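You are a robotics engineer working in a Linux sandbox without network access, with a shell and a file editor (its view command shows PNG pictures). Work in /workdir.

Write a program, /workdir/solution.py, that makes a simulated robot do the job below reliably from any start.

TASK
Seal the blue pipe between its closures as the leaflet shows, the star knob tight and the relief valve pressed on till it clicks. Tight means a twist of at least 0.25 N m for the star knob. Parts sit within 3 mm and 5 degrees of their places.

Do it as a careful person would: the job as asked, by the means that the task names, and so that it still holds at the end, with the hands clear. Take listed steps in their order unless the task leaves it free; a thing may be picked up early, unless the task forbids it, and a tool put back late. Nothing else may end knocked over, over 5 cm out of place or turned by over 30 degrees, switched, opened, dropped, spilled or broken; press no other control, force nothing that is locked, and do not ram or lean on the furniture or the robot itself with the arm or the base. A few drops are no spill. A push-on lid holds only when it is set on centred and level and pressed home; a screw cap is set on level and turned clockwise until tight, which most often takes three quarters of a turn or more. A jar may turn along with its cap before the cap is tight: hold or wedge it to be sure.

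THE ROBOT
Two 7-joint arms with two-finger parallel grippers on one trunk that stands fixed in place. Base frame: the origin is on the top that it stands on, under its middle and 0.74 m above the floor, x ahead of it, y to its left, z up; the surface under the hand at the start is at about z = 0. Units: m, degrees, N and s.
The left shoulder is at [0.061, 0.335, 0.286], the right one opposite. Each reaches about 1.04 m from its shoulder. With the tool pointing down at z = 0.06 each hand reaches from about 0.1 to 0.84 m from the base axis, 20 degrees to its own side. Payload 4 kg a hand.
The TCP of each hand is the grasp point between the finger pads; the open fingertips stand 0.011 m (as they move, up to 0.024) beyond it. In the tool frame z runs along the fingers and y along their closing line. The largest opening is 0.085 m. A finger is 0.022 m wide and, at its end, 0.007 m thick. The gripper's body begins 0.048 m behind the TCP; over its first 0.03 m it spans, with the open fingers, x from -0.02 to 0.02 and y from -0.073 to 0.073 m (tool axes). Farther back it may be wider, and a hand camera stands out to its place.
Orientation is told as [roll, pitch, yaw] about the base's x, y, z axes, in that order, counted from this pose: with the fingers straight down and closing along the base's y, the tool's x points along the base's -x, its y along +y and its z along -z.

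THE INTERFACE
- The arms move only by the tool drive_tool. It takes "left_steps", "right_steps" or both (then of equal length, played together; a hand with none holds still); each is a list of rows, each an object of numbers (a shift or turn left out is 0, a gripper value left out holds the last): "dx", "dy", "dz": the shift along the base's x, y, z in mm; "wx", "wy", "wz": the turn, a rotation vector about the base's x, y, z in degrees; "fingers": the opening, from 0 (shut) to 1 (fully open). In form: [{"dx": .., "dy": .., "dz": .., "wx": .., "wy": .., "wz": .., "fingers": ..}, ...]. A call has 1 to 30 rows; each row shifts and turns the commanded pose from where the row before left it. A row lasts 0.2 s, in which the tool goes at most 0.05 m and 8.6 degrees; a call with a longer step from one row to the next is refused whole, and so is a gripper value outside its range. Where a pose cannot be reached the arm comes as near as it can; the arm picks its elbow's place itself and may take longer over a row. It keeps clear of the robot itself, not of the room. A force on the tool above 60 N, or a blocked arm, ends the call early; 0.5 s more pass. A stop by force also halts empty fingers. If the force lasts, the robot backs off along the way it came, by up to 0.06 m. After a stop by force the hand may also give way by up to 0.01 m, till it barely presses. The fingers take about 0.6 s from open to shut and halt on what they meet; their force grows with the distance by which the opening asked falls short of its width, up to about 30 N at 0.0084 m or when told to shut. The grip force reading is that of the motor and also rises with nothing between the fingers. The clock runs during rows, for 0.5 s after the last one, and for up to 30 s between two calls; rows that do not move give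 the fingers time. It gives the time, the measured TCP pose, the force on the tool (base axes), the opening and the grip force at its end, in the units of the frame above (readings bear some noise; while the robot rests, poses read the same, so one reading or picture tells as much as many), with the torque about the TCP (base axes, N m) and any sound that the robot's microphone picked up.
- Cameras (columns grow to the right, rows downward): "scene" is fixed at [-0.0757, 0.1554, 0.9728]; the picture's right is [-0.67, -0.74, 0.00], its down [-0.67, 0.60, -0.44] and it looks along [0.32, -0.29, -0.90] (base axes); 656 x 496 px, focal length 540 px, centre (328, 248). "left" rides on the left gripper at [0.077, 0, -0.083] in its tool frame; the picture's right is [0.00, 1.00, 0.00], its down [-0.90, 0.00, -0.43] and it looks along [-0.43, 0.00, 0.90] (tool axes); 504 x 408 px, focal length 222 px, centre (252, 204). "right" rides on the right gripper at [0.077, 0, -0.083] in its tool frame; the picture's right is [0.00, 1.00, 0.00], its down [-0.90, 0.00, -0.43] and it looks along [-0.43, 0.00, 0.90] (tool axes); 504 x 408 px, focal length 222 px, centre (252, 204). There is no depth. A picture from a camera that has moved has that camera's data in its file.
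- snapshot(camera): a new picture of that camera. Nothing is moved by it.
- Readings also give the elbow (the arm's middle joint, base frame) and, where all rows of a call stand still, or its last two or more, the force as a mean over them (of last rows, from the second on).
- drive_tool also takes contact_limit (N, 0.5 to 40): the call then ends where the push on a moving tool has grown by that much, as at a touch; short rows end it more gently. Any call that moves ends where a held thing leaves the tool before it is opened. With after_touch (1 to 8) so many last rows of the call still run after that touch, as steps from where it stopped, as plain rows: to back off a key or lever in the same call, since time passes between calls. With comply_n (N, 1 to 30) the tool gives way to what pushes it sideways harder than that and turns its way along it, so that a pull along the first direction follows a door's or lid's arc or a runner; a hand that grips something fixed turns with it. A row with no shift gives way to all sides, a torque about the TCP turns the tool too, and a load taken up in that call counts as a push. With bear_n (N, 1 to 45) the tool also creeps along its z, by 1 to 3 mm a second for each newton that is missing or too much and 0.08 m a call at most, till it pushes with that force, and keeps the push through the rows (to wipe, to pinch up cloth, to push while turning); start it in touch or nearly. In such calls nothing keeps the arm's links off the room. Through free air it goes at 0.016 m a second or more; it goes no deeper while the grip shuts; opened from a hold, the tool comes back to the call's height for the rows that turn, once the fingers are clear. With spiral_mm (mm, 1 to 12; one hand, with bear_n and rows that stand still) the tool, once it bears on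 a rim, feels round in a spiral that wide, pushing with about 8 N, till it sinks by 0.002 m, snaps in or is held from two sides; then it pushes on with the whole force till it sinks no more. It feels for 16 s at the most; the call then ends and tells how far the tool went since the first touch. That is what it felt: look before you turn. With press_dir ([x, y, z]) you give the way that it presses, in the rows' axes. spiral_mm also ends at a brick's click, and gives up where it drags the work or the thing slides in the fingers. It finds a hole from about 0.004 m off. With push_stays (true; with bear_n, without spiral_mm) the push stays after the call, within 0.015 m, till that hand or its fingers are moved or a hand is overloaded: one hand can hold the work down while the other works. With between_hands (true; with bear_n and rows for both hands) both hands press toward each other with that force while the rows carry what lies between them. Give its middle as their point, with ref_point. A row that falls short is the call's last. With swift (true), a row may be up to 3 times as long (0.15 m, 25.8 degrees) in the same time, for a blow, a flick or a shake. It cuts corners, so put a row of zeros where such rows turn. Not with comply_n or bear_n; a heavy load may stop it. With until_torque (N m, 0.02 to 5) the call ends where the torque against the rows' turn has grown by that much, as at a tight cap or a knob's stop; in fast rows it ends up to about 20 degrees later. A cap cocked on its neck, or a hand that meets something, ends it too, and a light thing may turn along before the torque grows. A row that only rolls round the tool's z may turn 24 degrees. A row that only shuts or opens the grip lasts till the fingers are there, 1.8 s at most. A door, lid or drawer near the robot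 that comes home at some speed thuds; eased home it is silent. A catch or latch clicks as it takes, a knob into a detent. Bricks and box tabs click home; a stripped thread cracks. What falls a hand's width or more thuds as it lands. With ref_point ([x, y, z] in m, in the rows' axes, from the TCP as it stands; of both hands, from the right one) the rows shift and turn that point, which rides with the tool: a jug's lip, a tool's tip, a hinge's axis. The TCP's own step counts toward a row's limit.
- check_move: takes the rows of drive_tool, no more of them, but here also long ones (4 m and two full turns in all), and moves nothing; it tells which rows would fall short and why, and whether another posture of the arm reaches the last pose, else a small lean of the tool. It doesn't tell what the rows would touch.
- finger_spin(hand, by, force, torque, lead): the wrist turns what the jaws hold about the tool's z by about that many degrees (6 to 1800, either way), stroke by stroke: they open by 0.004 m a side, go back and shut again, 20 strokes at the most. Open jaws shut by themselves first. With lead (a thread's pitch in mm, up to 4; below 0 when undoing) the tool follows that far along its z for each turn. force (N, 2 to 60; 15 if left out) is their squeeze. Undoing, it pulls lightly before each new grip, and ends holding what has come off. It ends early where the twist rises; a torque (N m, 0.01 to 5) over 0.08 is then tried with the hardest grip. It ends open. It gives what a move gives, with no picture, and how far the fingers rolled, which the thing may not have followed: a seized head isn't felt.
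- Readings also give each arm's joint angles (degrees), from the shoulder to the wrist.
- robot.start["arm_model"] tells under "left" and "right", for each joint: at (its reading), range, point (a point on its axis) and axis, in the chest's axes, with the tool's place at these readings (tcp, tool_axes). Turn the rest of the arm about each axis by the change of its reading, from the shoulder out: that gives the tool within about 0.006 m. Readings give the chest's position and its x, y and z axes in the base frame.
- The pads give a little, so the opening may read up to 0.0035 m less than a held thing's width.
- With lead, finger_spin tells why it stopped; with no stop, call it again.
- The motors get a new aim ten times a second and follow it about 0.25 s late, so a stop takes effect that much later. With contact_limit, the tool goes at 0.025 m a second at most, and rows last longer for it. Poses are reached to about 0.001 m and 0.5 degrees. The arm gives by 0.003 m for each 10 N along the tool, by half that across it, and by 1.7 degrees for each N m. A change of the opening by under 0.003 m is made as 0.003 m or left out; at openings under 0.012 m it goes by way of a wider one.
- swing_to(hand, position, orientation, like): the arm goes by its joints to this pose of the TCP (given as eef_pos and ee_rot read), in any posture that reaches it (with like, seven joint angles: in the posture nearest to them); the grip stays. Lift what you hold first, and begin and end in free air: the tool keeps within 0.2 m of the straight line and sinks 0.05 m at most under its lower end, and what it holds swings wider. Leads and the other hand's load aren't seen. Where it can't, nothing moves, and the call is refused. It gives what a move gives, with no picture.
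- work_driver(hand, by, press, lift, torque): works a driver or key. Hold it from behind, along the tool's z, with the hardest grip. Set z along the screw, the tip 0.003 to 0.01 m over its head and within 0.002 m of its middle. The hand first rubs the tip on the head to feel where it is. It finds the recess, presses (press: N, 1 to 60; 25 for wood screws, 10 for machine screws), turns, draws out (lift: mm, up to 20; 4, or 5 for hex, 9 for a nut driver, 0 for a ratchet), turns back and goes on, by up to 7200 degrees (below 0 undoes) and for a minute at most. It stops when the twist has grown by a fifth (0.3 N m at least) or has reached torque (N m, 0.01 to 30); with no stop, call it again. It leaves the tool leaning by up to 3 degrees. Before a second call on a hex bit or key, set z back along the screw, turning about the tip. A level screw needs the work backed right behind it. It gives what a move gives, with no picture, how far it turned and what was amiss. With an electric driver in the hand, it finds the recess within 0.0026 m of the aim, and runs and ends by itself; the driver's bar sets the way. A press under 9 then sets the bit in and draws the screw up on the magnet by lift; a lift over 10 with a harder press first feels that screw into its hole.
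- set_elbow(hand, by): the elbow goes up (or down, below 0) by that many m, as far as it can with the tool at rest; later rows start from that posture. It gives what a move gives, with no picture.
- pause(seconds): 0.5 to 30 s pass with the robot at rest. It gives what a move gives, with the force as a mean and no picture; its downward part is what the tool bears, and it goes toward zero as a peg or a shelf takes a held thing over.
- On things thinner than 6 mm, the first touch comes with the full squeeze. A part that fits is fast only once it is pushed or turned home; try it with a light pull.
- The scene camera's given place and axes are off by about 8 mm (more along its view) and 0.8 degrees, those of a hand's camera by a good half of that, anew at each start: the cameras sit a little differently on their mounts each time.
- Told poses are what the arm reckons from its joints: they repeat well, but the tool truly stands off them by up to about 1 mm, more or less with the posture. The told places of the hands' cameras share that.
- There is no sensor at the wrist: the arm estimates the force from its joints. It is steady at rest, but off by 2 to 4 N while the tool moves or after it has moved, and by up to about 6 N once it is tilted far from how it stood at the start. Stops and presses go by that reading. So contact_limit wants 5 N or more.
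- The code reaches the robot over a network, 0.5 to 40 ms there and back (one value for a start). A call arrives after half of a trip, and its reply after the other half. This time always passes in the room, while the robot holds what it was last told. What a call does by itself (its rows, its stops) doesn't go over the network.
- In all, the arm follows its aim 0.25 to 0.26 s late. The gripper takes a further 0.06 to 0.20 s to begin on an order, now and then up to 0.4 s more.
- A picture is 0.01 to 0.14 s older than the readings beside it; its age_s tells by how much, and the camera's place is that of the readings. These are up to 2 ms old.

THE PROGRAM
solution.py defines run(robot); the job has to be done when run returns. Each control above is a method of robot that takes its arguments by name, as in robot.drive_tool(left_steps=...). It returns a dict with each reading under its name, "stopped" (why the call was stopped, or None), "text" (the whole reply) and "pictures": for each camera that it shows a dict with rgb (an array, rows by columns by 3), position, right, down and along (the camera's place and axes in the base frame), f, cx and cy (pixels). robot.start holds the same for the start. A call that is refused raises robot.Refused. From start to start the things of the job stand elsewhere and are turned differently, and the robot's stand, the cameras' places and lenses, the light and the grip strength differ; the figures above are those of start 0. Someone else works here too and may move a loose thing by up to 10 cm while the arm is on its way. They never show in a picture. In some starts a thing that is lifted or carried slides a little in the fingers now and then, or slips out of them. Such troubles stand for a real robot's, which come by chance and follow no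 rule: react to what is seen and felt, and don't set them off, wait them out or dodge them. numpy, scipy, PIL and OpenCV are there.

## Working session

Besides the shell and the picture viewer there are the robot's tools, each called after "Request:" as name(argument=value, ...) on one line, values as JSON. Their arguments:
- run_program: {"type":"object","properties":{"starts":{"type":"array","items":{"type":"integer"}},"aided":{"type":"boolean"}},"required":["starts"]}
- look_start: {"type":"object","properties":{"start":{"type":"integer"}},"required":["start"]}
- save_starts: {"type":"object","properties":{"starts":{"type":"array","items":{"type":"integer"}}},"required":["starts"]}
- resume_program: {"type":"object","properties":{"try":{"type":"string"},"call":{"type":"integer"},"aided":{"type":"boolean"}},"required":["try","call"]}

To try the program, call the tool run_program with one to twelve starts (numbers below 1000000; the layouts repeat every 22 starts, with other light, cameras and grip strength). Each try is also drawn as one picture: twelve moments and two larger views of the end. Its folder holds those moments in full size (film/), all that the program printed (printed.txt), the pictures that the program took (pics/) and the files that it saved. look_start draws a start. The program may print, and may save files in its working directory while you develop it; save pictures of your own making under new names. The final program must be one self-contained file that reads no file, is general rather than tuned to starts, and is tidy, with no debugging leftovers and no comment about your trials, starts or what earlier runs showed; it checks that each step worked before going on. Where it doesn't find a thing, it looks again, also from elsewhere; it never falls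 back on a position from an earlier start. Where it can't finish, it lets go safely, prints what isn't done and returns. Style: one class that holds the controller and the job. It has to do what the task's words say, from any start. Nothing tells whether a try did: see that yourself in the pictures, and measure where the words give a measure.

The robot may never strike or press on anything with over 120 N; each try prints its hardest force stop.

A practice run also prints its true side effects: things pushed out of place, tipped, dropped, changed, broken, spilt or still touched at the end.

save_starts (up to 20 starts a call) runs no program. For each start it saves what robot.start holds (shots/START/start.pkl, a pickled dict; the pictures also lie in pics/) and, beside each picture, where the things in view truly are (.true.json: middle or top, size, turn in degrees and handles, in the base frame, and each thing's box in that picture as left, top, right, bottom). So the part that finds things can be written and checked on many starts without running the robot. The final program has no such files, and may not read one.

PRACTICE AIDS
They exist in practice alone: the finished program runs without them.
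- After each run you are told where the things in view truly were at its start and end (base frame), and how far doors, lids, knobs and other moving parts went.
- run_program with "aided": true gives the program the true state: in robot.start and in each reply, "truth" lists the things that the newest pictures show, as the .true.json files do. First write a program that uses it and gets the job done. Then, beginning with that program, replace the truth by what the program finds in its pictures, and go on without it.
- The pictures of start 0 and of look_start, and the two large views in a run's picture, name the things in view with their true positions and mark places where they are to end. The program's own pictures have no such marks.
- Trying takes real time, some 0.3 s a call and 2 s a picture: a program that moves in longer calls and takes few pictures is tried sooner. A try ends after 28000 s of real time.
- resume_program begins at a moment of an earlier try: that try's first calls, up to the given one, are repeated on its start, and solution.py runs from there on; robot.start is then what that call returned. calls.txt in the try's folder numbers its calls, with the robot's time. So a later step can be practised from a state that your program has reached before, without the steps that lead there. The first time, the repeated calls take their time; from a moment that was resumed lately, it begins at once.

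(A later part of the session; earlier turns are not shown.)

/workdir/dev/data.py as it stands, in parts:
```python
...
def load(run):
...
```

```bash
cd /workdir; n=$(grep -n "STEP filler" runs/029_start12/printed.txt | head -1 | cut -d: -f1); grep -v "^         \|joints \[" runs/029_start12/printed.txt | awk '/STEP filler/{p=1} /STEP pipe/{p=0} p' | sed "s/'//g; s/stopped in row \([0-9]*\) ([a-z ]*): the force on the tool changed by as much as was asked; the commanded pose now lies on the row.*got/TOUCH \1/; s/  */ /g; s/q\[[^]]*\]//" | cut -c1-210 | head -90
```

```text
STEP filler core 56.8
 PLAN filler core [233.9 282.7 65. ] right cost 1.42 pick 0.08 drop 0.47 tilt 15 slant 15 [71.6 43. -0. 78.1 -6.6 44.8 22.4]
 62.1 l swing_to dev2 -> [ 59. 35.4 775.9] [-41.5, -35.1, -33.1] F [1.0, 1.5, 1.1] w 85.1 0.1 
 63.2 r drive 1x{fingers: 1.0} -> [196.7 39. 256.6] [-0.2, 55.2, -45.2] F [-0.3, -1.7, -3.8] w 84.7 0.0 
 66.8 r swing_to dev3 -> [249.2 145.5 271.3] [-17.5, 29.0, -67.0] F [1.1, 1.0, -1.4] w 84.7 0.1 
 70.2 r swing_to dev2 -> [233.5 278.4 366.4] [0.0, 15.0, -89.9] F [1.3, -0.1, -0.4] w 84.7 0.0 
 LOOK 12 right 0.8s plate q0.68 s0.98 u2.7 [193.2 69.5] yaw90.6 e[ 4.2 0.5 -0.5]
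 72.3 r drive 4x{dx: 0.22, dy: -0.85, dz: -23.62, wz: -0.03} -> [235. 274.7 272.7] [0.0, 15.1, -89.9] F [0.4, -0.8, -1.2] w 84.7 0.0 
 LOOK 13 right 0.6s plate q0.71 s0.84 u2.9 [192.3 69.5] yaw90.5 e[ 3.3 0.5 -0.5]
 74.1 r drive 1x{fingers: 0.46} -> [234.8 274.7 272.7] [0.0, 15.1, -89.9] F [0.3, -0.6, -1.7] w 39.2 0.1 
 75.2 r drive 3x{dx: -0.43, dy: 0.04, dz: -26.93, wx: -0.03, wz: -0.03} -> [233.2 274.4 191.3] [-0.1, 15.0, -90.0] F [0.9, -0.4, -0.6] w 39.2 0.0 
 LOOK 14 right 0.2s noplate [(0.46, 0.29)]
 78.3 r drive 2x{dx: -0.14, dy: -0.01, dz: -29.69, wy: -0.05, wz: -0.01} {contact_limit: 12} -> [233.1 274.6 132. ] [-0.1, 15.0, -89.9] F [-1.2, -0.4, -0.2] w 39.2 0.1 
 LOOK 15 right 0.2s noplate [(0.7, 0.18)]
 79.6 r drive 1x{fingers: 0.0} -> [233. 274.6 132.4] [-0.1, 15.1, -90.4] F [-1.0, -0.2, -0.2] w 20.3 38.6 
 82.5 r drive 12x{dz: 19.43} -> [233.1 274.9 365.2] [-0.1, 15.0, -90.5] F [-0.8, -0.8, -2.2] w 20.3 38.6 
 LOOK 16 right 0.5s noplate [(0.48, 0.15)] | HELD  s0.78 d[ 0. -0.1 -0.1] r[-0.1 0.1 -0. ] e[-0. -0.4 -0.2] now e[ 0. -0.4 -0.2]
 87.7 r swing_to dev5 -> [195.4 44.9 359.8] [-0.2, 15.0, -30.2] F [0.5, 1.3, -1.9] w 20.3 38.8 
 LOOK 17 right 1.0s plate q0.66 s0.89 u2.2 [188.7 71.2] yaw90.8 e[-0.3 2.2 -0.5] | HELD  s0.78 d[ 0. -0.1 -0. ] r[-0.1 0.1 -0. ] e[ 0. -0.5 0.4] now e[ 0.1 -0.4 0.4]
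 89.4 r drive 1x{dx: -3.17, dy: 2.42, wx: 0.17, wy: -0.1} -> [192.3 48.6 359. ] [0.2, 14.8, -30.1] F [0.8, 2.1, -2.2] w 20.3 38.8 
 90.1 r drive 1x{dx: -0.07, dy: -1.28, dz: 0.8, wx: -0.07, wy: 0.27} -> [191.8 46.8 360.2] [-0.2, 15.1, -30.2] F [0.6, 0.9, -1.4] w 20.3 38.8 
 92.5 r drive 9x{dx: 0.05, dy: 0.06, dz: -4.53, wx: 0.01, wy: -0.02} {contact_limit: 8} -> [192. 47.9 319.3] [-0.2, 15.1, -30.2] F [-0.4, 0.8, -1.4] w 20.3 39.0 
 foot 194.9 (rest 20.0)
 LOOK 18 right 0.5s plate q0.70 s0.85 u2.1 [188.6 71.8] yaw90.9 e[-0.4 2.8 -0.5] | HELD  s0.78 d[ 0.1 -0.1 0. ] r[-0.2 0.1 -0. ] e[-0.5 0.6 -0.1] now e[-0.4 0.6 -0.1]
 99.5 r drive 30x{dx: 0.01, dz: -5.0, wy: -0.01} {contact_limit: 8} -> [192.5 45.7 169.4] [0.0, 14.7, -30.2] F [-0.6, -5.3, 0.6] w 20.3 39.3 
 foot 45.0 (rest 20.0)
 LOOK 19 right 0.8s plate q0.65 s0.61 u2.0 [188.9 69.9] yaw90.8 e[-0.1 0.9 -0.5] | HELD  s0.78 d[0. 0. 0.] r[-0.1 -0. -0. ] e[ 0.6 0.4 -0.1] T1 now e[ 0.6 0.4 -0. ] T1
 101.8 r drive 8x{dz: -4.62} {contact_limit: 10} -> [192.5 45.8 161.3] [0.2, 14.8, -30.1] F [-0.5, -3.2, 1.4] w 20.3 38.9 ["TOUCH 4"]
 foot 36.9 (rest 20.0)
 102.9 r drive 3x{dz: 4.0} -> [192.2 45.5 171.1] [-0.1, 14.7, -30.3] F [-0.5, -5.3, -2.4] w 20.3 39.1 
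 LOOK 20 right 0.7s plate q0.65 s0.61 u2.0 [188.7 69.6] yaw90.8 e[-0.3 0.6 -0.5] | HELD  s0.78 d[0. 0.1 0.1] r[-0.1 -0. -0. ] e[ 0.3 0.2 -0.4] T1 now e[ 0.3 0.1 -0.3] T1
 105.0 r drive 8x{dz: -4.83} {contact_limit: 10} -> [192.5 45.8 161.4] [0.2, 14.8, -30.1] F [1.0, -4.9, 2.2] w 20.3 39.2 ["TOUCH 4"]
 foot 37.0 (rest 20.0)
 106.1 r drive 3x{dz: 4.0} -> [192.2 45.8 171.1] [-0.1, 14.7, -30.3] F [1.5, -5.3, -3.3] w 20.3 38.5 
 LOOK 21 right 0.8s plate q0.63 s0.61 u2.0 [188.8 69.9] yaw90.8 e[-0.2 0.9 -0.5] | HELD  s0.77 d[0.1 0.1 0.1] r[-0.1 -0. -0. ] e[ 0.2 0.5 -0.4] T1 now e[ 0.3 0.4 -0.3] T1
 108.3 r drive 8x{dz: -4.83} {contact_limit: 10} -> [192.3 45.6 161.2] [0.2, 14.8, -30.2] F [0.9, -3.9, 2.2] w 20.3 39.0 ["TOUCH 4"]
 foot 36.8 (rest 20.0)
 109.5 r drive 3x{dz: 4.0} -> [192.3 45.8 170.9] [-0.1, 14.7, -30.2] F [0.4, -5.7, -2.9] w 20.3 39.2 
 LOOK 22 right 0.4s plate q0.67 s0.61 u2.0 [188.8 69.8] yaw90.9 e[-0.2 0.8 -0.5] | HELD  s0.78 d[0. 0.1 0. ] r[-0.1 -0. -0. ] e[ 0.4 0.5 -0.6] T1 now e[ 0.4 0.4 -0.5] T1
 111.4 r drive 8x{dz: -4.81} {contact_limit: 10} -> [192.3 45.6 161.1] [0.2, 14.8, -30.2] F [-0.3, -3.9, 1.2] w 20.3 38.4 ["TOUCH 5"]
 foot 36.7 (rest 20.0)
 112.5 r drive 3x{dz: 4.0} -> [192.2 45.8 170.7] [-0.1, 14.7, -30.2] F [-1.7, -3.7, -2.5] w 20.3 38.7 
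 LOOK 23 right 0.8s plate q0.64 s0.61 u2.0 [188.7 69.9] yaw90.8 e[-0.3 0.9 -0.5] | HELD  s0.79 d[0. 0.1 0. ] r[-0.2 -0. -0. ] e[0.3 0.5 0.2] T1 now e[0.3 0.4 0.3] T1
 114.7 r drive 8x{dz: -4.78} {contact_limit: 10} -> [192.5 45.8 161.3] [0.0, 14.7, -30.2] F [-0.1, -3.3, 1.2] w 20.3 38.6 ["TOUCH 4"]
 foot 36.9 (rest 20.0)
 115.8 r drive 3x{dz: 4.0} -> [192.2 45.9 171.1] [0.2, 14.8, -30.2] F [0.7, -4.0, -2.3] w 20.3 38.5 
 LOOK 24 right 0.8s plate q0.64 s0.61 u2.0 [188.8 70.2] yaw90.9 e[-0.2 1.2 -0.5] | HELD  s0.78 d[0.1 0.2 0.1] r[-0.2 0. -0.1] e[ 0.3 1. -0.4] now e[ 0.3 0.8 -0.3]
 118.0 r drive 8x{dz: -4.84} {contact_limit: 10} -> [192.1 45.7 161.1] [0.2, 14.8, -30.3] F [-1.3, -5.0, 1.3] w 20.3 39.6 ["TOUCH 4"]
 foot 36.7 (rest 20.0)
 119.1 r drive 3x{dz: 4.0} -> [192.2 45.9 170.7] [-0.1, 14.7, -30.3] F [-0.3, -6.8, -2.7] w 20.3 38.9 
 LOOK 25 right 0.8s plate q0.65 s0.61 u2.0 [188.7 70. ] yaw90.8 e[-0.3 1. -0.5] | HELD  s0.79 d[0. 0.2 0. ] r[-0.2 -0. -0.1] e[0.3 0.7 0.2] T1 now e[0.3 0.5 0.3] T1
 121.2 r drive 8x{dz: -4.78} {contact_limit: 10} -> [192.1 45.6 161.1] [0.1, 14.8, -30.3] F [-0.1, -5.6, 1.8] w 20.3 38.5 ["TOUCH 4"]
 foot 36.7 (rest 20.0)
 122.4 r drive 3x{dz: 4.0} -> [192.2 45.8 170.8] [-0.1, 14.7, -30.3] F [0.2, -5.6, -1.5] w 20.3 38.9 
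 LOOK 26 right 0.5s plate q0.66 s0.61 u2.0 [188.7 69.8] yaw90.8 e[-0.3 0.8 -0.5] | HELD  s0.78 d[0. 0.2 0. ] r[-0.2 -0. -0.1] e[ 0.3 0.6 -0.7] T1 now e[ 0.3 0.4 -0.6] T1
 124.2 r drive 8x{dz: -4.8} {contact_limit: 10} -> [192.2 45.8 161.1] [0.1, 14.8, -30.3] F [0.3, -3.2, 3.1] w 20.3 38.9 ["TOUCH 4"]
 foot 36.7 (rest 20.0)
 125.4 r drive 3x{dz: 4.0} -> [192.3 45.8 170.6] [-0.1, 14.7, -30.4] F [0.5, -4.2, -2.5] w 20.3 38.7 
Setback: the filler core does not go into its place
 127.9 r drive 10x{dz: 19.37} -> [192.6 47.8 367.5] [0.4, 14.7, -29.8] F [-0.4, 0.8, -1.3] w 20.3 38.5 
 LOOK 27 scene 1.0s plate q0.59 s0.98 u21.2 [173.6 56.7] yaw91.0 e[-15.4 -12.3 -0.5]
 TRUTH []
STEP filler core 127.9
 131.2 r swing_to dev4 -> [190.6 44.7 359.1] [0.0, 15.0, -59.9] F [0.7, -1.2, -1.7] w 20.3 39.2 
 LOOK 28 right 0.7s plate q0.63 s0.83 u2.3 [189.9 71.2] yaw90.8 e[ 0.9 2.2 -0.5] | HELD  s0.78 d[-0.1 0. -0. ] r[-0.3 -0.1 -0.1] e[-0.2 -0.2 -0.3] now e[-0.3 -0.1 -0.3]
 132.6 r drive 1x{dx: 1.41, dy: 1.27} -> [192.7 45.8 359.2] [0.0, 15.0, -59.8] F [0.9, -0.9, -1.4] w 20.3 39.0 
 134.7 r drive 8x{dx: -0.09, dy: 0.02, dz: -4.97} {contact_limit: 8} -> [191.5 46.3 319.1] [0.0, 15.0, -59.8] F [0.3, -0.4, -2.8] w 20.3 38.9 
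 foot 194.7 (rest 20.0)
 LOOK 29 right 0.7s plate q0.70 s0.81 u2.2 [189.4 70.9] yaw90.8 e[ 0.4 1.9 -0.5] | HELD  s0.78 d[0. 0.1 0. ] r[-0.4 0. -0.1] e[-0.3 0.6 -0.3] now e[-0.4 0.5 -0.3]
 141.9 r drive 30x{dy: -0.02, dz: -4.99} {contact_limit: 8} -> [191.1 44.4 169.5] [-0.1, 15.0, -59.8] F [-1.9, -5.3, 0.1] w 20.3 38.8 
 foot 45.1 (rest 20.0)
 LOOK 30 right 0.4s plate q0.70 s0.60 u2.0 [188.7 70. ] yaw90.7 e[-0.3 1. -0.5] | HELD  s0.77 d[-0. 0.2 0. ] r[-0.1 -0.1 -0. ] e[0.3 0.6 0.1] T1 now e[0.1 0.5 0.1] T1
 143.6 r drive 8x{dz: -4.64} {contact_limit: 10} -> [191.2 44.4 160.9] [-0.1, 15.0, -59.8] F [-2.4, -5.2, 1.9] w 20.3 38.7 ["TOUCH 4"]
 foot 36.5 (rest 20.0)
 144.7 r drive 3x{dz: 4.0} -> [191.3 44.3 171.5] [-0.1, 14.9, -59.8] F [-2.7, -3.7, -2.4] w 20.3 38.3 
 LOOK 31 right 0.3s plate q0.71 s0.60 u2.0 [188.9 69.9] yaw90.8 e[-0.1 0.9 -0.5] | HELD  s0.77 d[0. 0.2 0. ] r[-0.2 -0.1 -0.1] e[0.6 0.4 0. ] T1 now e[0.4 0.3 0.1] T1
 146.5 r drive 8x{dz: -4.89} {contact_limit: 10} -> [191.2 44.4 161.1] [0.0, 14.9, -59.9] F [-0.1, -3.2, 0.8] w 20.3 39.0 ["TOUCH 5"]
 foot 36.7 (rest 20.0)
 147.6 r drive 3x{dz: 4.0} -> [191.2 44.4 171.8] [-0.1, 14.9, -59.9] F [0.2, -1.1, -4.2] w 20.3 39.1 
 LOOK 32 right 0.4s plate q0.71 s0.61 u2.0 [188.9 70. ] yaw90.7 e[-0.1 1. -0.5] | HELD  s0.77 d[-0. 0.2 0. ] r[-0.2 -0.1 -0.1] e[ 0.5 0.6 -0.6] T1 now e[ 0.3 0.4 -0.6] T1
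 149.4 r drive 8x{dz: -4.92} {contact_limit: 10} -> [191.1 44.2 161.1] [0.0, 14.9, -59.8] F [-0.6, -2.6, 1.0] w 20.3 38.7 ["TOUCH 4"]
 foot 36.7 (rest 20.0)
 150.5 r drive 3x{dz: 4.0} -> [191.2 44.4 171.4] [-0.1, 14.9, -59.8] F [0.2, -3.8, -3.3] w 20.3 39.0 
 LOOK 33 right 0.4s plate q0.71 s0.61 u2.0 [189. 70.] yaw90.8 e[-0. 1. -0.5] | HELD  s0.77 d[-0. 0.2 0. ] r[-0.2 -0.1 -0. ] e[ 0.5 0.5 -0. ] now e[ 0.3 0.4 -0. ]
 152.3 r drive 8x{dz: -4.87} {contact_limit: 10} -> [191.1 44.5 161.2] [0.0, 14.9, -59.8] F [-2.4, -5.2, 0.8] w 20.3 39.0 ["TOUCH 4"]
 foot 36.8 (rest 20.0)
 153.4 r drive 3x{dz: 4.0} -> [191.2 44.4 171. ] [-0.1, 14.9, -59.9] F [-2.1, -3.5, -5.2] w 20.3 38.5 
 LOOK 34 right 0.5s plate q0.71 s0.61 u2.0 [188.9 70. ] yaw90.7 e[-0.1 1. -0.5] | HELD  s0.77 d[-0. 0.3 0. ] r[-0.2 -0.1 -0.1] e[ 0.5 0.6 -0.5] T1 now e[ 0.3 0.4 -0.4] T1
 155.4 r drive 8x{dz: -4.82} {contact_limit: 10} -> [191.1 44.4 161.1] [0.1, 14.9, -59.8] F [-1.2, -2.7, -2.2] w 20.3 39.0 ["TOUCH 5"]
 foot 36.7 (rest 20.0)
```

```bash
cd /workdir; f() { sed "s/'//g; s/stopped in row \([0-9]*\) ([a-z ]*): the force on the tool changed by as much as was asked; the commanded pose now lies on the row.*got/TOUCH \1/; s/  */ /g; s/q\[[^]]*\]//" | cut -c1-210; }; grep -v "^         \|joints \[" runs/029_start12/printed.txt | awk '/STEP lower/{p=1} /STEP filler/{p=0} p' | f | tail -22; echo ...; grep -v "^         \|joints \[" runs/029_start12/printed.txt | awk '/STEP filler/{p=1} /STEP pipe/{p=0} p' | f | tail -48; cd dev; python3 - <<'E'
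import pickle
L=pickle.load(open('/workdir/runs/029_start12/log.pkl','rb'))['log']
for e in L[:60]:
    print(e['n'],[(x['centre'],x.get('tilt')) for x in e['truth'] or [] if 'seal' in x['name'] and x['centre'][2]>.02],end=' ')
E
```

```text
 29.7 r drive 2x{dx: 0.44, dy: -0.46, dz: -29.6, wx: -0.02, wy: -0.13, wz: -0.08} {contact_limit: 12} -> [ 26.8 109.6 31.3] [-0.4, 54.8, 29.7] F [-2.9, 1.1, -0.3] w 49.3 0.1 
 LOOK 6 right 0.4s noplate [(0.0, 0.0)]
 30.8 r drive 1x{dx: -0.14, dy: -1.12, dz: -0.5, wx: 0.1, wy: 0.29, wz: -0.03} -> [ 26. 107.9 30.6] [0.4, 54.9, 30.4] F [-2.3, 0.9, -0.9] w 49.3 0.1 
 31.5 r drive 1x{dx: 0.66, dy: 0.58, dz: 0.2, wx: -0.25, wy: -0.03, wz: -0.07} -> [ 26.8 109.3 30.8] [-0.4, 54.9, 29.7] F [-2.0, 0.6, -1.0] w 49.3 0.1 
 32.2 r drive 1x{dx: -0.14, dy: -0.82, wx: 0.15, wy: 0.2, wz: -0.03} -> [ 26.8 107.7 30.7] [0.4, 55.3, 30.0] F [-2.5, 0.2, -1.7] w 49.3 0.0 
 33.4 r drive 1x{fingers: 0.29} -> [ 26.8 107.8 31.1] [0.4, 55.2, 30.1] F [-2.1, 0.1, -0.9] w 25.5 4.0 
 36.6 r drive 13x{dz: 19.01} -> [ 26.7 108. 278.1] [0.4, 55.2, 30.0] F [-2.3, -2.1, 1.2] w 25.5 4.3 
 LOOK 7 right 0.9s noplate [(0.0, 0.0)] | HELD  s0.72 d[0.4 0. 0.4] r[-0.1 0.2 -0.2] e[-0.2 -0.2 0.2] now e[ 0.3 0.1 -0. ]
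 40.5 r swing_to dev1 -> [196.6 39.3 266.1] [0.0, 54.8, -44.9] F [-0.8, 2.6, -2.8] w 25.5 4.2 
 LOOK 8 right 0.4s noplate [(0.8, 0.19)] | HELD  s0.72 d[0.5 0. 0.4] r[-0.2 0.2 -0.2] e[0.3 0.6 0.1] T1 now e[ 0.7 0.2 -0.1] T1
 43.0 r drive 8x{dx: 0.04, dy: -0.01, dz: -4.99, wx: 0.02, wy: 0.02} {contact_limit: 8} -> [196.8 39.4 225.8] [0.1, 55.2, -45.0] F [-1.2, 0.0, -1.9] w 25.5 3.7 
 foot 194.7 (rest 20.0)
 LOOK 9 right 0.5s plate q0.74 s0.25 u6.0 [191.1 71.7] yaw90.7 e[ 2.1 2.7 -0.5] | HELD  s0.72 d[0.5 0. 0.4] r[-0.2 0.2 -0.2] e[ 0.4 -0.1 -0.1] now e[ 0.8 -0.5 -0.3]
 50.0 r drive 30x{dy: -0.01, dz: -4.99, wx: -0.01} {contact_limit: 8} -> [196.5 39.5 76.3] [-0.1, 54.9, -45.1] F [-0.5, -0.5, -3.3] w 30.4 26.9 
 foot 45.1 (rest 20.0)
 LOOK 10 right 0.5s noplate [(0.41, 0.48)] | HELD  s0.77 d[0.3 0. 0.2] r[-0.1 0.2 -0.1] e[ 0.3 -0.3 0.2] now e[ 0.5 -0.6 0.1]
 52.6 r drive 8x{dx: 0.05, dy: -0.04, dz: -4.64, wx: 0.01} {contact_limit: 10} -> [197.6 38.7 52.8] [-0.2, 55.2, -45.2] F [-0.6, 1.0, -3.4] w 30.4 26.9 ["TOUCH 8"]
 foot 21.7 (rest 20.0)
 53.5 r drive 1x{fingers: 0.51} -> [197. 39.5 52.9] [-0.2, 55.2, -45.2] F [-0.6, 0.6, -3.4] w 43.7 0.1 
 LOOK 11 right 0.5s noplate [(0.34, 0.67)]
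 SEAT lower seal foot 23.4 (rest 20.0, home 20.0) q0.62 s1.00 [-0. 0.] tilt 3 e[-0.1 0.1 1.4] T7
 56.8 r drive 11x{dz: 18.47} -> [196.2 39.2 256.9] [-0.1, 55.1, -45.2] F [-0.2, -1.8, -3.6] w 43.7 0.1 
...
 foot 36.7 (rest 20.0)
 165.0 r drive 3x{dz: 4.0} -> [191.1 44.4 171.7] [-0.1, 14.9, -59.8] F [-0.3, -4.3, -2.8] w 20.3 39.0 
Setback: the filler core does not go into its place
 167.5 r drive 10x{dz: 19.34} -> [191.9 45.7 365.9] [0.1, 15.0, -59.8] F [0.1, -0.9, -2.5] w 20.3 38.5 
 LOOK 38 scene 1.4s plate q0.60 s0.98 u21.2 [173.7 56.8] yaw91.2 e[-15.3 -12.2 -0.5]
 170.8 l swing_to dev3 -> [ 59.1 88.3 908.8] [-64.8, -44.9, -18.4] F [1.2, 1.6, 1.6] w 85.1 0.1 
 172.6 r swing_to dev1 -> [158.2 49.3 359.5] [-7.0, 11.3, -54.3] F [0.5, 0.6, -0.7] w 20.3 38.6 
 174.0 r swing_to dev0 -> [126.1 72.5 364.1] [-10.1, 11.0, -44.5] F [-0.6, 0.4, -0.2] w 20.3 39.0 
 175.2 r swing_to dev0 -> [ 76.7 154.1 359.5] [-1.0, 14.6, -31.2] F [0.3, 0.4, -2.9] w 20.3 38.8 
 175.9 r swing_to dev0 -> [ 72.1 160.7 359.7] [0.2, 14.9, -30.0] F [0.7, 1.6, -3.0] w 20.3 38.7 
 LOOK 39 right 0.5s noplate [(0.54, 0.08)] | HELD  s0.78 d[-0.2 0.5 -0.1] r[-0.5 -0.1 -0.1] e[0.5 0. 0.3] now e[ 0.1 -0.3 0.3]
 178.6 r drive 8x{dx: 0.01, dy: -0.02, dz: -26.29, wx: -0.01, wy: 0.02} -> [ 72.3 160.5 149.2] [0.0, 14.9, -30.0] F [0.1, -0.3, -1.6] w 20.3 39.0 
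 180.6 r drive 6x{dx: -0.02, dy: 0.01, dz: -4.3, wx: 0.01, wy: 0.01, wz: -0.01} {contact_limit: 6} -> [ 72.1 160.5 124.5] [0.0, 14.9, -30.0] F [-0.5, -0.7, 1.1] w 20.3 38.5 ["TOUCH 6"]
 181.5 r drive 1x{fingers: 0.39} -> [ 72.1 160.5 124.4] [0.0, 14.9, -30.0] F [-0.6, -0.5, 0.8] w 33.3 0.1 
 LOOK 40 right 0.8s noplate [(0.59, 0.26)]
 184.2 r drive 7x{dz: 19.37} -> [ 72.5 160.3 260.2] [-0.2, 15.2, -30.1] F [-0.1, -0.2, -1.1] w 33.3 0.2 
 TRUTH []
STEP filler core 184.2
 PLAN filler core [ 69.9 162.1 57. ] right cost 1.24 pick 0.17 drop 0.49 tilt 15 slant 15 [ 54.1 39.8 -39.9 99.4 16. 42.4 -126.6]
 189.3 r drive 1x{fingers: 1.0} -> [ 72.4 160.4 259.9] [-0.3, 15.2, -30.1] F [-0.3, -0.2, -0.8] w 85.1 0.0 
 194.5 r swing_to dev1 -> [ 74.4 163.7 308.7] [-14.9, -0.1, -120.2] F [-0.3, -1.1, -0.1] w 85.1 0.0 
 199.7 r swing_to dev2 -> [ 72.9 159.7 358.9] [0.1, -15.0, 149.9] F [0.3, -0.9, -0.4] w 85.1 0.0 
 LOOK 41 right 0.9s noplate [(0.89, 0.13)]
 201.9 r drive 4x{dx: 0.78, dy: -0.62, dz: -23.75, wx: 0.02, wy: -0.01, wz: 0.02} -> [ 76.3 157.3 263.5] [0.2, -15.0, 150.0] F [-0.5, -0.9, -1.0] w 85.1 0.1 
 LOOK 42 right 0.3s noplate [(0.88, 0.11)]
 203.4 r drive 1x{fingers: 0.46} -> [ 76.2 157.3 263.9] [0.1, -15.0, 150.0] F [-0.2, -0.5, -0.5] w 38.8 0.0 
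 204.6 r drive 3x{dx: -1.21, dy: 0.67, dz: -26.66, wx: 0.03, wy: -0.02, wz: -0.01} -> [ 73. 159.5 183.8] [0.0, -15.0, 150.0] F [1.8, 1.2, -1.4] w 38.8 0.1 
 LOOK 43 right 0.2s noplate [(0.88, 0.08)]
 207.7 r drive 2x{dx: -0.27, dy: 0.3, dz: -29.94} {contact_limit: 12} -> [ 72.3 160.3 124.1] [-0.2, -14.8, 150.1] F [-0.1, 1.6, -0.4] w 38.8 0.0 
 LOOK 44 right 0.3s noplate [(0.83, 0.06)]
 209.2 r drive 1x{fingers: 0.0} -> [ 72.7 160.4 123.7] [-0.2, -14.8, 150.1] F [0.3, 1.6, -0.7] w 20.3 38.7 
 212.3 r drive 13x{dz: 18.49} -> [ 72.8 160.3 364.6] [-0.2, -14.8, 150.1] F [-0.4, -0.1, -1.5] w 20.3 39.1 
 LOOK 45 right 0.4s noplate [(0.89, 0.13)] | HELD  s0.83 d[ 0.2 0.6 -0. ] r[-0.4 0.2 0.1] e[-1.1 0.1 -0.1] now e[-1. 0.7 -0.1]
 215.2 r swing_to dev3 -> [193.1 44.7 359. ] [-0.1, -14.9, 135.2] F [0.2, -1.2, -0.5] w 20.3 39.1 
 LOOK 46 right 0.3s plate q0.78 s0.98 u2.0 [188.9 68.6] yaw91.2 e[-0.1 -0.4 -0.5] | HELD  s0.82 d[ 0.2 0.5 -0. ] r[-0.5 0.1 0.1] e[-0.3 0.5 0.3] now e[-0.1 1. 0.3]
 216.2 r drive 1x{dx: -0.41, dy: -1.41, dz: -0.01, wy: 0.14} -> [192.3 43.3 358.6] [-0.1, -14.9, 135.2] F [0.8, -0.5, -1.0] w 20.3 38.5 
 218.4 r drive 8x{dx: 0.05, dz: -4.99, wy: 0.02} {contact_limit: 8} -> [192.3 43.6 318.4] [0.0, -14.9, 135.3] F [-1.6, 1.3, -0.9] w 20.3 38.5 
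 foot 194.7 (rest 20.0)
 LOOK 47 right 0.5s plate q0.76 s0.92 u1.9 [188.6 68.4] yaw91.2 e[-0.4 -0.6 -0.5] | HELD  s0.83 d[ 0.2 0.5 -0. ] r[-0.5 0.1 0.1] e[-1.2 0.4 -0.3] now e[-1. 0.8 -0.3]
 225.4 r drive 30x{dy: -0.02, dz: -4.99} {contact_limit: 8} -> [192.1 43.9 168.9] [-0.1, -15.3, 135.2] F [-1.2, 3.9, -1.4] w 20.3 38.7 
 foot 45.2 (rest 20.0)
 LOOK 48 right 0.7s plate q0.76 s0.63 u2.0 [189.1 69.1] yaw91.0 e[ 0.1 0.1 -0.5] | HELD  s0.83 d[ 0.1 0.2 -0. ] r[-0.3 0.1 0.1] e[-0.5 0.3 0.2] T1 now e[-0.4 0.6 0.2] T1
 228.1 r drive 8x{dz: -4.66} {contact_limit: 10} -> [191.9 44. 143.7] [0.0, -15.3, 135.1] F [-0.9, 0.2, 0.0] w 20.3 39.1 ["TOUCH 7"]
 foot 20.0 (rest 20.0)
 229.0 r drive 1x{fingers: 0.39} -> [192.5 42.8 143.7] [0.0, -15.3, 135.1] F [-0.4, -0.5, -1.4] w 33.3 0.1 
 LOOK 49 right 0.6s plate q0.73 s0.88 u1.4 [188.9 69.2] yaw91.0 e[-0.1 0.2 -0.5]
 SEAT filler core foot 21.4 (rest 20.0, home 20.0) q0.65 s1.00 [-1.2 -0.1] tilt 2 e[-0.9 0.1 1.4]
 231.3 r drive 6x{dz: 19.37} -> [192.5 43.3 260.4] [-0.1, -15.3, 135.1] F [0.0, 0.8, -3.0] w 33.3 0.0 
0 [] 0 [] 0 [] 1 [] 2 [] 3 [] 4 [] 5 [] 6 [] 7 [([0.014, 0.101, 0.255], 0)] 8 [([0.186, 0.049, 0.243], 1)] 9 [([0.186, 0.05, 0.203], 0)] 10 [([0.186, 0.05, 0.053], 0)] 11 [([0.187, 0.049, 0.03], 7)] 12 [([0.187, 0.049, 0.03], 7)] 13 [([0.187, 0.049, 0.03], 7)] 14 [([0.187, 0.049, 0.03], 7)] 15 [([0.187, 0.049, 0.03], 7)] 16 [([0.187, 0.049, 0.03], 7)] 17 [([0.187, 0.049, 0.03], 7)] 18 [([0.187, 0.049, 0.03], 7)] 19 [([0.187, 0.049, 0.03], 7)] 20 [([0.187, 0.049, 0.03], 7)] 21 [([0.187, 0.049, 0.03], 7)] 22 [([0.187, 0.049, 0.03], 7)] 23 [([0.187, 0.049, 0.03], 7)] 24 [([0.187, 0.049, 0.03], 7)] 25 [([0.187, 0.049, 0.03], 7)] 26 [([0.187, 0.049, 0.03], 7)] 27 [([0.187, 0.049, 0.03], 7)] 28 [([0.187, 0.049, 0.03], 7)] 29 [([0.187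, 0.049, 0.03], 7)] 30 [([0.187, 0.049, 0.03], 7)] 31 [([0.187, 0.049, 0.03], 7)] 32 [([0.187, 0.049, 0.03], 7)] 33 [([0.187, 0.049, 0.03], 7)] 34 [([0.187, 0.049, 0.03], 7)] 35 [([0.187, 0.049, 0.03], 7)] 36 [([0.187, 0.049, 0.03], 7)] 37 [([0.187, 0.049, 0.03], 7)] 38 [([0.187, 0.049, 0.03], 7)] 39 [([0.187, 0.049, 0.03], 7)] 40 [([0.187, 0.049, 0.03], 7)] 41 [([0.187, 0.049, 0.03], 7)] 42 [([0.187, 0.049, 0.03], 7)] 43 [([0.187, 0.049, 0.03], 7)] 44 [([0.187, 0.049, 0.03], 7)] 45 [([0.187, 0.049, 0.03], 7)] 46 [([0.187, 0.049, 0.03], 7)] 47 [([0.187, 0.049, 0.03], 7)] 48 [([0.187, 0.049, 0.03], 7)] 49 [([0.188, 0.047, 0.03], 5)] 50 [([0.188, 0.047, 0.03], 5)] 51 [([0.188, 0.047, 0.03], 5)] 52 [([0.188, 0.047, 0.03], 5)] 53 [([0.188, 0.047, 0.03], 5)] 54 [([0.188, 0.047, 0.03], 5)] 55 [([0.188, 0.047, 0.03], 5)] 56 [([0.188, 0.047, 0.03], 5)] 57 [([0.188, 0.047, 0.03], 5)] 
```

```bash
cd /workdir; grep -v "joints \[\|^         " runs/029_start12/printed.txt | head -24 | cut -c1-200; cd dev; python3 - <<'E'
import glob,cv2,numpy as np
f=[x for x in sorted(glob.glob('/workdir/runs/029_start12/pics/*.png')) if '/000_' not in x]
a=[cv2.resize(cv2.imread(f[n-1]),None,fx=1.4,fy=1.4) for n in (9,10,11,19)]
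cv2.imwrite('/workdir/pics/t2.png',np.vstack([np.hstack(a[:2]),np.hstack(a[2:])]))
E
```

```text
DROPS {'upper seal': (np.str_('way'), array([0.1, 0.2, 1. ])), 'star knob': (np.str_('post'), array([0.4, 0.3, 0.3]))}
   LOOK 0 scene 1.1s plate q0.75 s1.00 u20.8 [173.8  56.1] yaw90.9 e[-15.2 -12.9  -0.5]
   LOOK 0 left 0.8s plate q0.76 s0.61 u4.0 [189.4  69.5] yaw90.7 e[ 0.4  0.5 -0.5]
   LOOK 0 right 0.3s noplate [(0.0, 0.0)]
      4.9 r swing_to dev1 -> [ 57.8  91.6 303.9] [-0.2, 29.9, 5.2] F [-0.6, 1.1, -0.9] w 85.1 0.1 
   LOOK 1 right 1.4s plate q0.66 s0.99 u2.1 [187.5  66. ] yaw90.4 e[-1.5 -3.  -0.5]
     10.1 r swing_to dev2 -> [ 192.5 -111.1  307.2] [0.0, 29.8, 67.5] F [-1.3, -0.3, 0.4] w 85.1 0.0 
   LOOK 2 right 0.7s plate q0.69 s0.87 u2.6 [186.6  71.1] yaw90.8 e[-2.4  2.1 -0.5]
STEP lower seal 10.1
  PLAN lower seal [13.3 98.   8. ] right cost 4.23 pick 1.78 drop 0.58 tilt 55 slant 55 [ 58.8  70.9 -26.3  71.7 -12.8  81.  139.2]
     15.3 l swing_to dev1 -> [152.8 154.3 481. ] [-12.2, -8.1, -41.9] F [-1.6, 0.4, -1.3] w 85.1 0.2 
     17.1 l swing_to dev1 -> [ 58.8  37.8 597.8] [-19.7, -19.4, -42.9] F [0.6, 2.9, -0.4] w 85.1 0.1 
     17.8 r drive 1x{'fingers': 1.0}  -> [ 192.6 -111.   307. ] [0.0, 29.9, 67.5] F [-1.2, -0.2, 0.3] w 85.1 0.0 
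     20.4 r swing_to dev1 -> [ 25.8 105.  265.5] [-0.5, 54.9, 29.6] F [-2.6, -0.6, -0.6] w 85.1 0.1 
   LOOK 3 right 1.3s noplate [(0.82, 0.04)]
     22.9 r drive 4x{'dx': -0.13, 'dy': 1.31, 'dz': -23.67, 'wx': 0.05, 'wy': 0.06}  -> [ 24.7 110.1 171.1] [0.4, 55.2, 30.4] F [-2.4, -0.2, -0.2] w 85.1 0.0 
   LOOK 4 right 1.2s noplate [(0.0, 0.0)]
     25.3 r drive 1x{'fingers': 0.58}  -> [ 25.  110.1 171.4] [0.4, 55.1, 30.3] F [-2.4, -0.1, -0.4] w 49.3 0.1 
     26.4 r drive 3x{'dx': 0.13, 'dy': -0.05, 'dz': -26.87, 'wx': -0.05, 'wy': -0.07, 'wz': 0.01}  -> [ 25.2 109.8  90. ] [0.3, 55.2, 30.4] F [-1.6, 0.8, -0.9] w 49.3 0.0 
   LOOK 5 right 0.4s noplate [(0.0, 0.0)]
     29.7 r drive 2x{'dx': 0.44, 'dy': -0.46, 'dz': -29.6, 'wx': -0.02, 'wy': -0.13, 'wz': -0.08} {'contact_limit': 12} -> [ 26.8 109.6  31.3] [-0.4, 54.8, 29.7] F [-2.9, 1.1, -0.3] w 49.3 0.1 
   LOOK 6 right 0.4s noplate [(0.0, 0.0)]
     30.8 r drive 1x{'dx': -0.14, 'dy': -1.12, 'dz': -0.5, 'wx': 0.1, 'wy': 0.29, 'wz': -0.03}  -> [ 26.  107.9  30.6] [0.4, 54.9, 30.4] F [-2.3, 0.9, -0.9] w 49.3 0.1 
     31.5 r drive 1x{'dx': 0.66, 'dy': 0.58, 'dz': 0.2, 'wx': -0.25, 'wy': -0.03, 'wz': -0.07}  -> [ 26.8 109.3  30.8] [-0.4, 54.9, 29.7] F [-2.0, 0.6, -1.0] w 49.3 0.1 
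```

View /workdir/pics/t2.png

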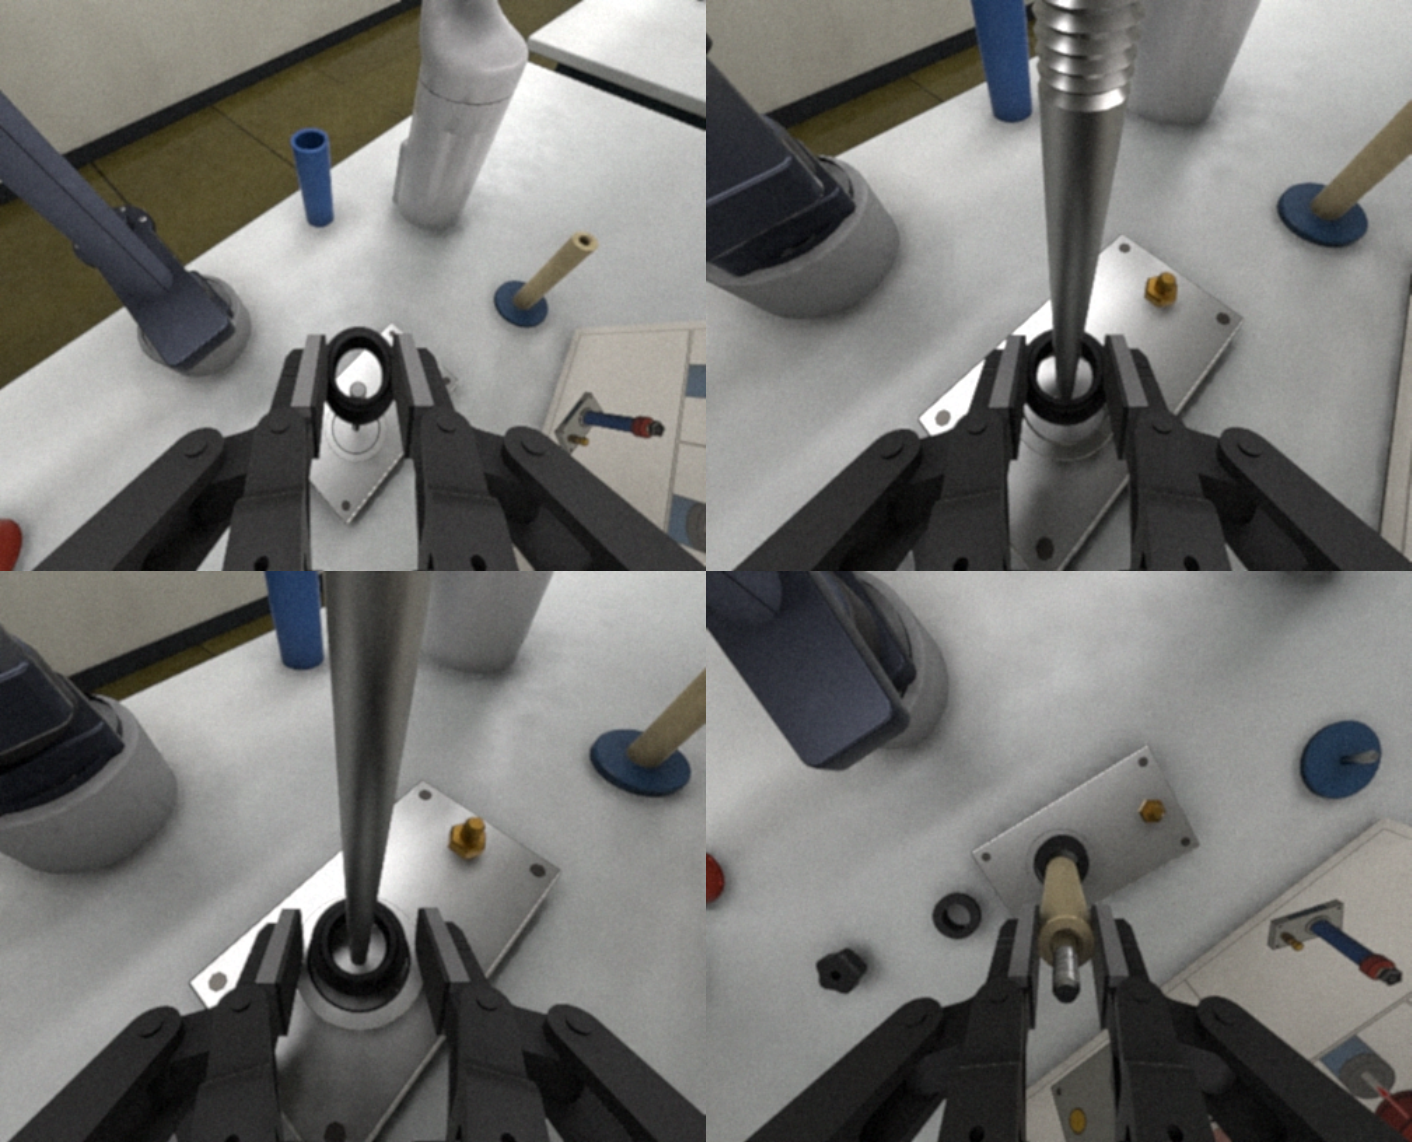

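```bash
cd /workdir; for r in runs/02[1-9]_*; do echo -n "$r: "; grep -v "^         \|joints \[" $r/printed.txt | grep -B4 "SEAT lower" | grep "LOOK\|SEAT\|foot" | sed 's/ | HELD.*//; s/  */ /g; s/LOOK [0-9]* [a-z]* [0-9.]*s//; s/\[[^]]*\] yaw[-0-9.]*//; s/(rest[^)]*)//' | tr '\n' ';' | cut -c1-260; echo; done 2>/dev/null
```

```text
runs/021_start13:  foot 20.0 ;  plate q0.62 s0.69 u1.6  e[-1.3 0. -0.5]; SEAT lower seal foot 20.6  q0.69 s1.00 [-0.3 0.2] tilt 3 e[-1.5 0.3 0.6];

runs/021_start15:  foot 19.7 ;  plate q0.51 s0.70 u1.2 ; SEAT lower seal foot 20.9  q0.68 s1.00 [-0.4 0.1] tilt 3 ;

runs/021_start19:  foot 20.0 ;  plate q0.49 s0.72 u1.5 ; SEAT lower seal foot 20.9  q0.61 s1.00 [ 0.1 -0.5] tilt 4 ;

runs/021_start20:  foot 20.2 ;  noplate [(0.39, 0.49)]; SEAT lower seal foot 20.9  q0.64 s1.00 [-0.5 -0.6] tilt 5 e[-1.7 -0.3 0.9];

runs/021_start4:  foot 22.0 ;  plate q0.60 s0.72 u1.6  e[-2.4 0.7 -0.5]; SEAT lower seal foot 22.5  q0.69 s1.00 [-0. -0.] tilt 1 e[-0.5 0.4 0.5] T7;

runs/021_start5: 
runs/021_start6:  foot 19.4 ;  plate q0.50 s0.68 u1.4  e[-0.5 -0.5 -0.5]; SEAT lower seal foot 20.6  q0.66 s1.00 [-0.5 0.1] tilt 4 e[-1.4 -0. 0.6];

runs/021_start9:  foot 20.9 ;  plate q0.51 s0.71 u1.6  e[-1.9 -1. -0.5]; SEAT lower seal foot 20.8  q0.65 s1.00 [-0.2 -0.2] tilt 4 e[-1.6 -0.1 0.8];

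runs/022_start10:  foot 22.0 ;  plate q0.61 s0.74 u2.0  e[ 0.1 -0.8 -0.5]; SEAT lower seal foot 22.0  q0.69 s1.00 [-0.2 -0.3] tilt 2 e[ 0.1 -0.6 1. ] T4;

runs/022_start16:  foot 19.8 ;  plate q0.54 s0.72 u2.1  e[-0.8 -0.1 -0.5]; SEAT lower seal foot 19.7  q0.58 s1.00 [-0.2 0. ] tilt 1 e[-0.8 -0.4 -0.3];

runs/022_start17:  foot 19.6 ;  plate q0.60 s0.67 u4.7  e[-0.2 1.6 -0.5]; SEAT lower seal foot 21.0  q0.56 s1.00 [-0. 0.3] tilt 5 e[-0.2 0.9 1. ];

runs/022_start18:  foot 20.0 ;  plate q0.56 s0.70 u3.0  e[ 0.2 -1.4 -0.5]; SEAT lower seal foot 20.8  q0.65 s1.00 [-0.4 -0.3] tilt 4 e[ 0.5 -0.5 0.8];

runs/022_start3:  foot 20.4 ;  plate q0.58 s0.74 u2.2  e[-0.1 0. -0.5]; SEAT lower seal foot 20.7  q0.69 s1.00 [-0.4 -0.3] tilt 4 e[ 0. -0.8 0.7];

runs/022_start5:  foot 20.1 ;  plate q0.63 s0.70 u3.0  e[-0.3 -0.8 -0.5]; SEAT lower seal foot 20.3  q0.63 s1.00 [-0.5 -0.1] tilt 4 e[-1.4 -0.8 0.3];

runs/023_start18: 
runs/024_start18: 
runs/025_start10:  foot 21.3 ;  noplate [(0.34, 0.64)]; SEAT lower seal foot 21.9  q0.75 s1.00 [-0.2 0.3] tilt 4 e[ 0.1 0.2 -0.1] T4;

runs/025_start18:  foot 19.8 ;  noplate [(0.42, 0.73)]; SEAT lower seal foot 21.0  q0.65 s1.00 [-0.8 0. ] tilt 4 ;

runs/026_start23:  foot 21.0 ;  plate q0.63 s0.68 u3.1  e[-1.1 0. -0.5]; SEAT lower seal foot 21.1  q0.66 s1.00 [-0.6 -0.3] tilt 4 e[-1. 0.7 1.1];

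runs/026_start24:  foot 22.0 ;  plate q0.49 s0.60 u5.6  e[-1.6 -0.8 -0.5]; SEAT lower seal foot 23.7  q0.50 s1.00 [-0.2 -0.1] tilt 1 e[0.4 0.3 1.7] T5;

runs/026_start26:  foot 21.1 ;  plate q0.63 s0.70 u2.8  e[-1.2 0.5 -0.5]; SEAT lower seal foot 21.9  q0.70 s1.00 [-0.1 -0. ] tilt 1 e[-1.3 0.1 -0.1] T5;

runs/026_start28:  foot 19.9 ;  plate q0.52 s0.70 u2.8  e[-1.2 -0.3 -0.5]; SEAT lower seal foot 21.0  q0.62 s1.00 [-0.4 0.1] tilt 4 e[-1.3 -0.7 1. ];

runs/026_start29:  foot 20.2 ;  plate q0.63 s0.69 u2.5  e[-0.7 -0.1 -0.5]; SEAT lower seal foot 20.3  q0.67 s1.00 [-0.4 -0.3] tilt 4 e[-2.3 0.7 0.3];

runs/026_start30:  foot 19.7 ;  plate q0.62 s0.56 u4.3  e[-0.6 0.1 -0.5]; SEAT lower seal foot 20.8  q0.65 s1.00 [-0.1 -0.7] tilt 4 e[-0. 0.2 0.8];

runs/027_start1:  foot 20.4 ;  plate q0.72 s0.55 u1.5  e[ 0.5 -0.2 -0.5]; SEAT lower seal foot 25.1  q0.67 s1.00 [1.2 0.7] tilt 2 e[1. 1.2 5.1];  plate q0.73 s0.55 u1.5  e[ 0.4 -0.2 -0.5]; SEAT lower seal foot 25.7  q0.69 s1.00 [1.4 0.7] tilt 3 e[1.1 1.2 5.7];  plate q0.83 s0.

runs/027_start6: 
runs/027_start8:  foot 19.6 ;  plate q0.59 s0.71 u2.8  e[ 0.1 -0.8 -0.5]; SEAT lower seal foot 19.5  q0.62 s1.00 [0. 0.1] tilt 0 e[-0.1 -0.1 -0.5];

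runs/028_start12:  foot 21.0 ;  plate q0.54 s0.70 u3.2  e[-1.7 0.8 -0.5]; SEAT lower seal foot 21.1  q0.67 s1.00 [-0.4 0.4] tilt 4 e[-1.2 0.9 1.1];

runs/028_start6:  foot 20.4 ;  plate q0.48 s0.60 u2.2  e[-0.2 -0.5 -0.5]; SEAT lower seal foot 22.0  q0.72 s1.00 [0. 0.4] tilt 2 e[-0.5 0.3 1. ] T4;

runs/028_start8:  foot 19.7 ;  plate q0.59 s0.70 u2.7  e[ 0.3 -0.6 -0.5]; SEAT lower seal foot 19.4  q0.68 s1.00 [-0.3 0.1] tilt 0 e[-0.2 -1.4 -0.6];

runs/029_start12:  foot 21.7 ;  noplate [(0.34, 0.67)]; SEAT lower seal foot 23.4  q0.62 s1.00 [-0. 0.] tilt 3 e[-0.1 0.1 1.4] T7;

runs/029_start23:  foot 21.2 ;  plate q0.62 s0.69 u3.1  e[-1.1 -0. -0.5]; SEAT lower seal foot 22.3  q0.74 s1.00 [-0.2 -0.2] tilt 1 e[-0.8 -0.2 1.3] T4;

runs/029_start24:  foot 20.3 ;  plate q0.50 s0.58 u6.2  e[-1.3 -0.6 -0.5]; SEAT lower seal foot 18.6  q0.47 s1.00 [ 0.7 -0.3] tilt 2 e[ 0. 0.8 -1.4];

runs/029_start26:  foot 20.8 ;  plate q0.64 s0.70 u2.8  e[-1.3 0.6 -0.5]; SEAT lower seal foot 21.7  q0.70 s1.00 [-0.2 0.7] tilt 2 e[-1. 0.5 0.7] T4;

runs/029_start28:   plate q0.69 s0.94 u1.3  e[-0.8 0. -0.5]; SEAT lower seal foot 21.2  q0.73 s0.93 [1.6 0.4] tilt 11 e[-0.7 -0.2 -0.8] T6;  plate q0.59 s0.82 u1.7  e[-1. -0.4 -0.5]; SEAT lower seal foot 21.1  q0.88 s0.93 [0.5 1. ] tilt 7 e[-1.9 -0.1 -0.9] T6; foot 20.6 ;  plat

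runs/029_start30:  foot 20.3 ;  plate q0.61 s0.57 u4.2  e[-0.4 0. -0.5]; SEAT lower seal foot 20.9  q0.67 s1.00 [-0.6 -0.4] tilt 4 e[-0.2 -0.3 0.9];
```

```bash
cd /workdir/dev; cat > q6.py <<'E'
import pickle,glob,sys,numpy as np
for r in sorted(glob.glob('/workdir/runs/02[1-9]_*'))+sorted(glob.glob('/workdir/runs/03[2-9]_*')) if len(sys.argv)<2 else sorted(glob.glob('/workdir/runs/'+sys.argv[1])):
    try: L=pickle.load(open(r+'/log.pkl','rb'))['log']
    except Exception: continue
    out={}; rod=None
    for e in L:
        T=e['truth'] or []
        for x in T:
            if x['name']=='bottom closure':
                a=np.radians(x['turn'] if np.isscalar(x.get('turn')) else x.get('turn_deg',0)); rod=np.array(x['centre'][:2])-.022*np.array([np.cos(a),np.sin(a)])
        if rod is None or e['held']: continue
        for x in T:
            c=np.array(x['centre'])
            if np.linalg.norm(c[:2]-rod)<.012 and x['name']!='bottom closure':
                nm=x['name'].split()[-1]+('U' if c[2]>.1 and 'seal' in x['name'] else '')
                t=x.get('tilt',0); t=min(t,180-t)
                out.setdefault(nm,{})[e['seated']]='%d:%.0f/z%.0f/T%d'%(e['seated'],1000*np.linalg.norm(c[:2]-rod),1000*c[2],t)
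    print(r.split('/')[-1]); 
    for k in (sys.argv[2].split(',') if len(sys.argv)>2 else ['seal']): print('     ',k,' '.join(out.get(k,{}).values()))
E
python3 - <<'E'
import pickle
L=pickle.load(open('/workdir/runs/029_start12/log.pkl','rb'))['log']
print(L[12]['truth'][:3])
E
```

```text
[{'name': 'bottom closure', 'centre': [0.189, 0.069, 0.094], 'size': [0.16, 0.09, 0.187], 'yaw': 90.0, 'tilt': 0, 'foot_top_z': [0.0, 0.187]}, {'name': 'pipe seal', 'centre': [0.186, 0.05, 0.053], 'size': [0.04, 0.04, 0.016], 'yaw': 180.0, 'tilt': 0, 'foot_top_z': [0.045, 0.061]}, {'name': 'filler core', 'centre': [0.233, 0.279, 0.065], 'size': [0.021, 0.021, 0.114], 'yaw': -76.0, 'tilt': 0, 'foot_top_z': [0.008, 0.122]}]
```

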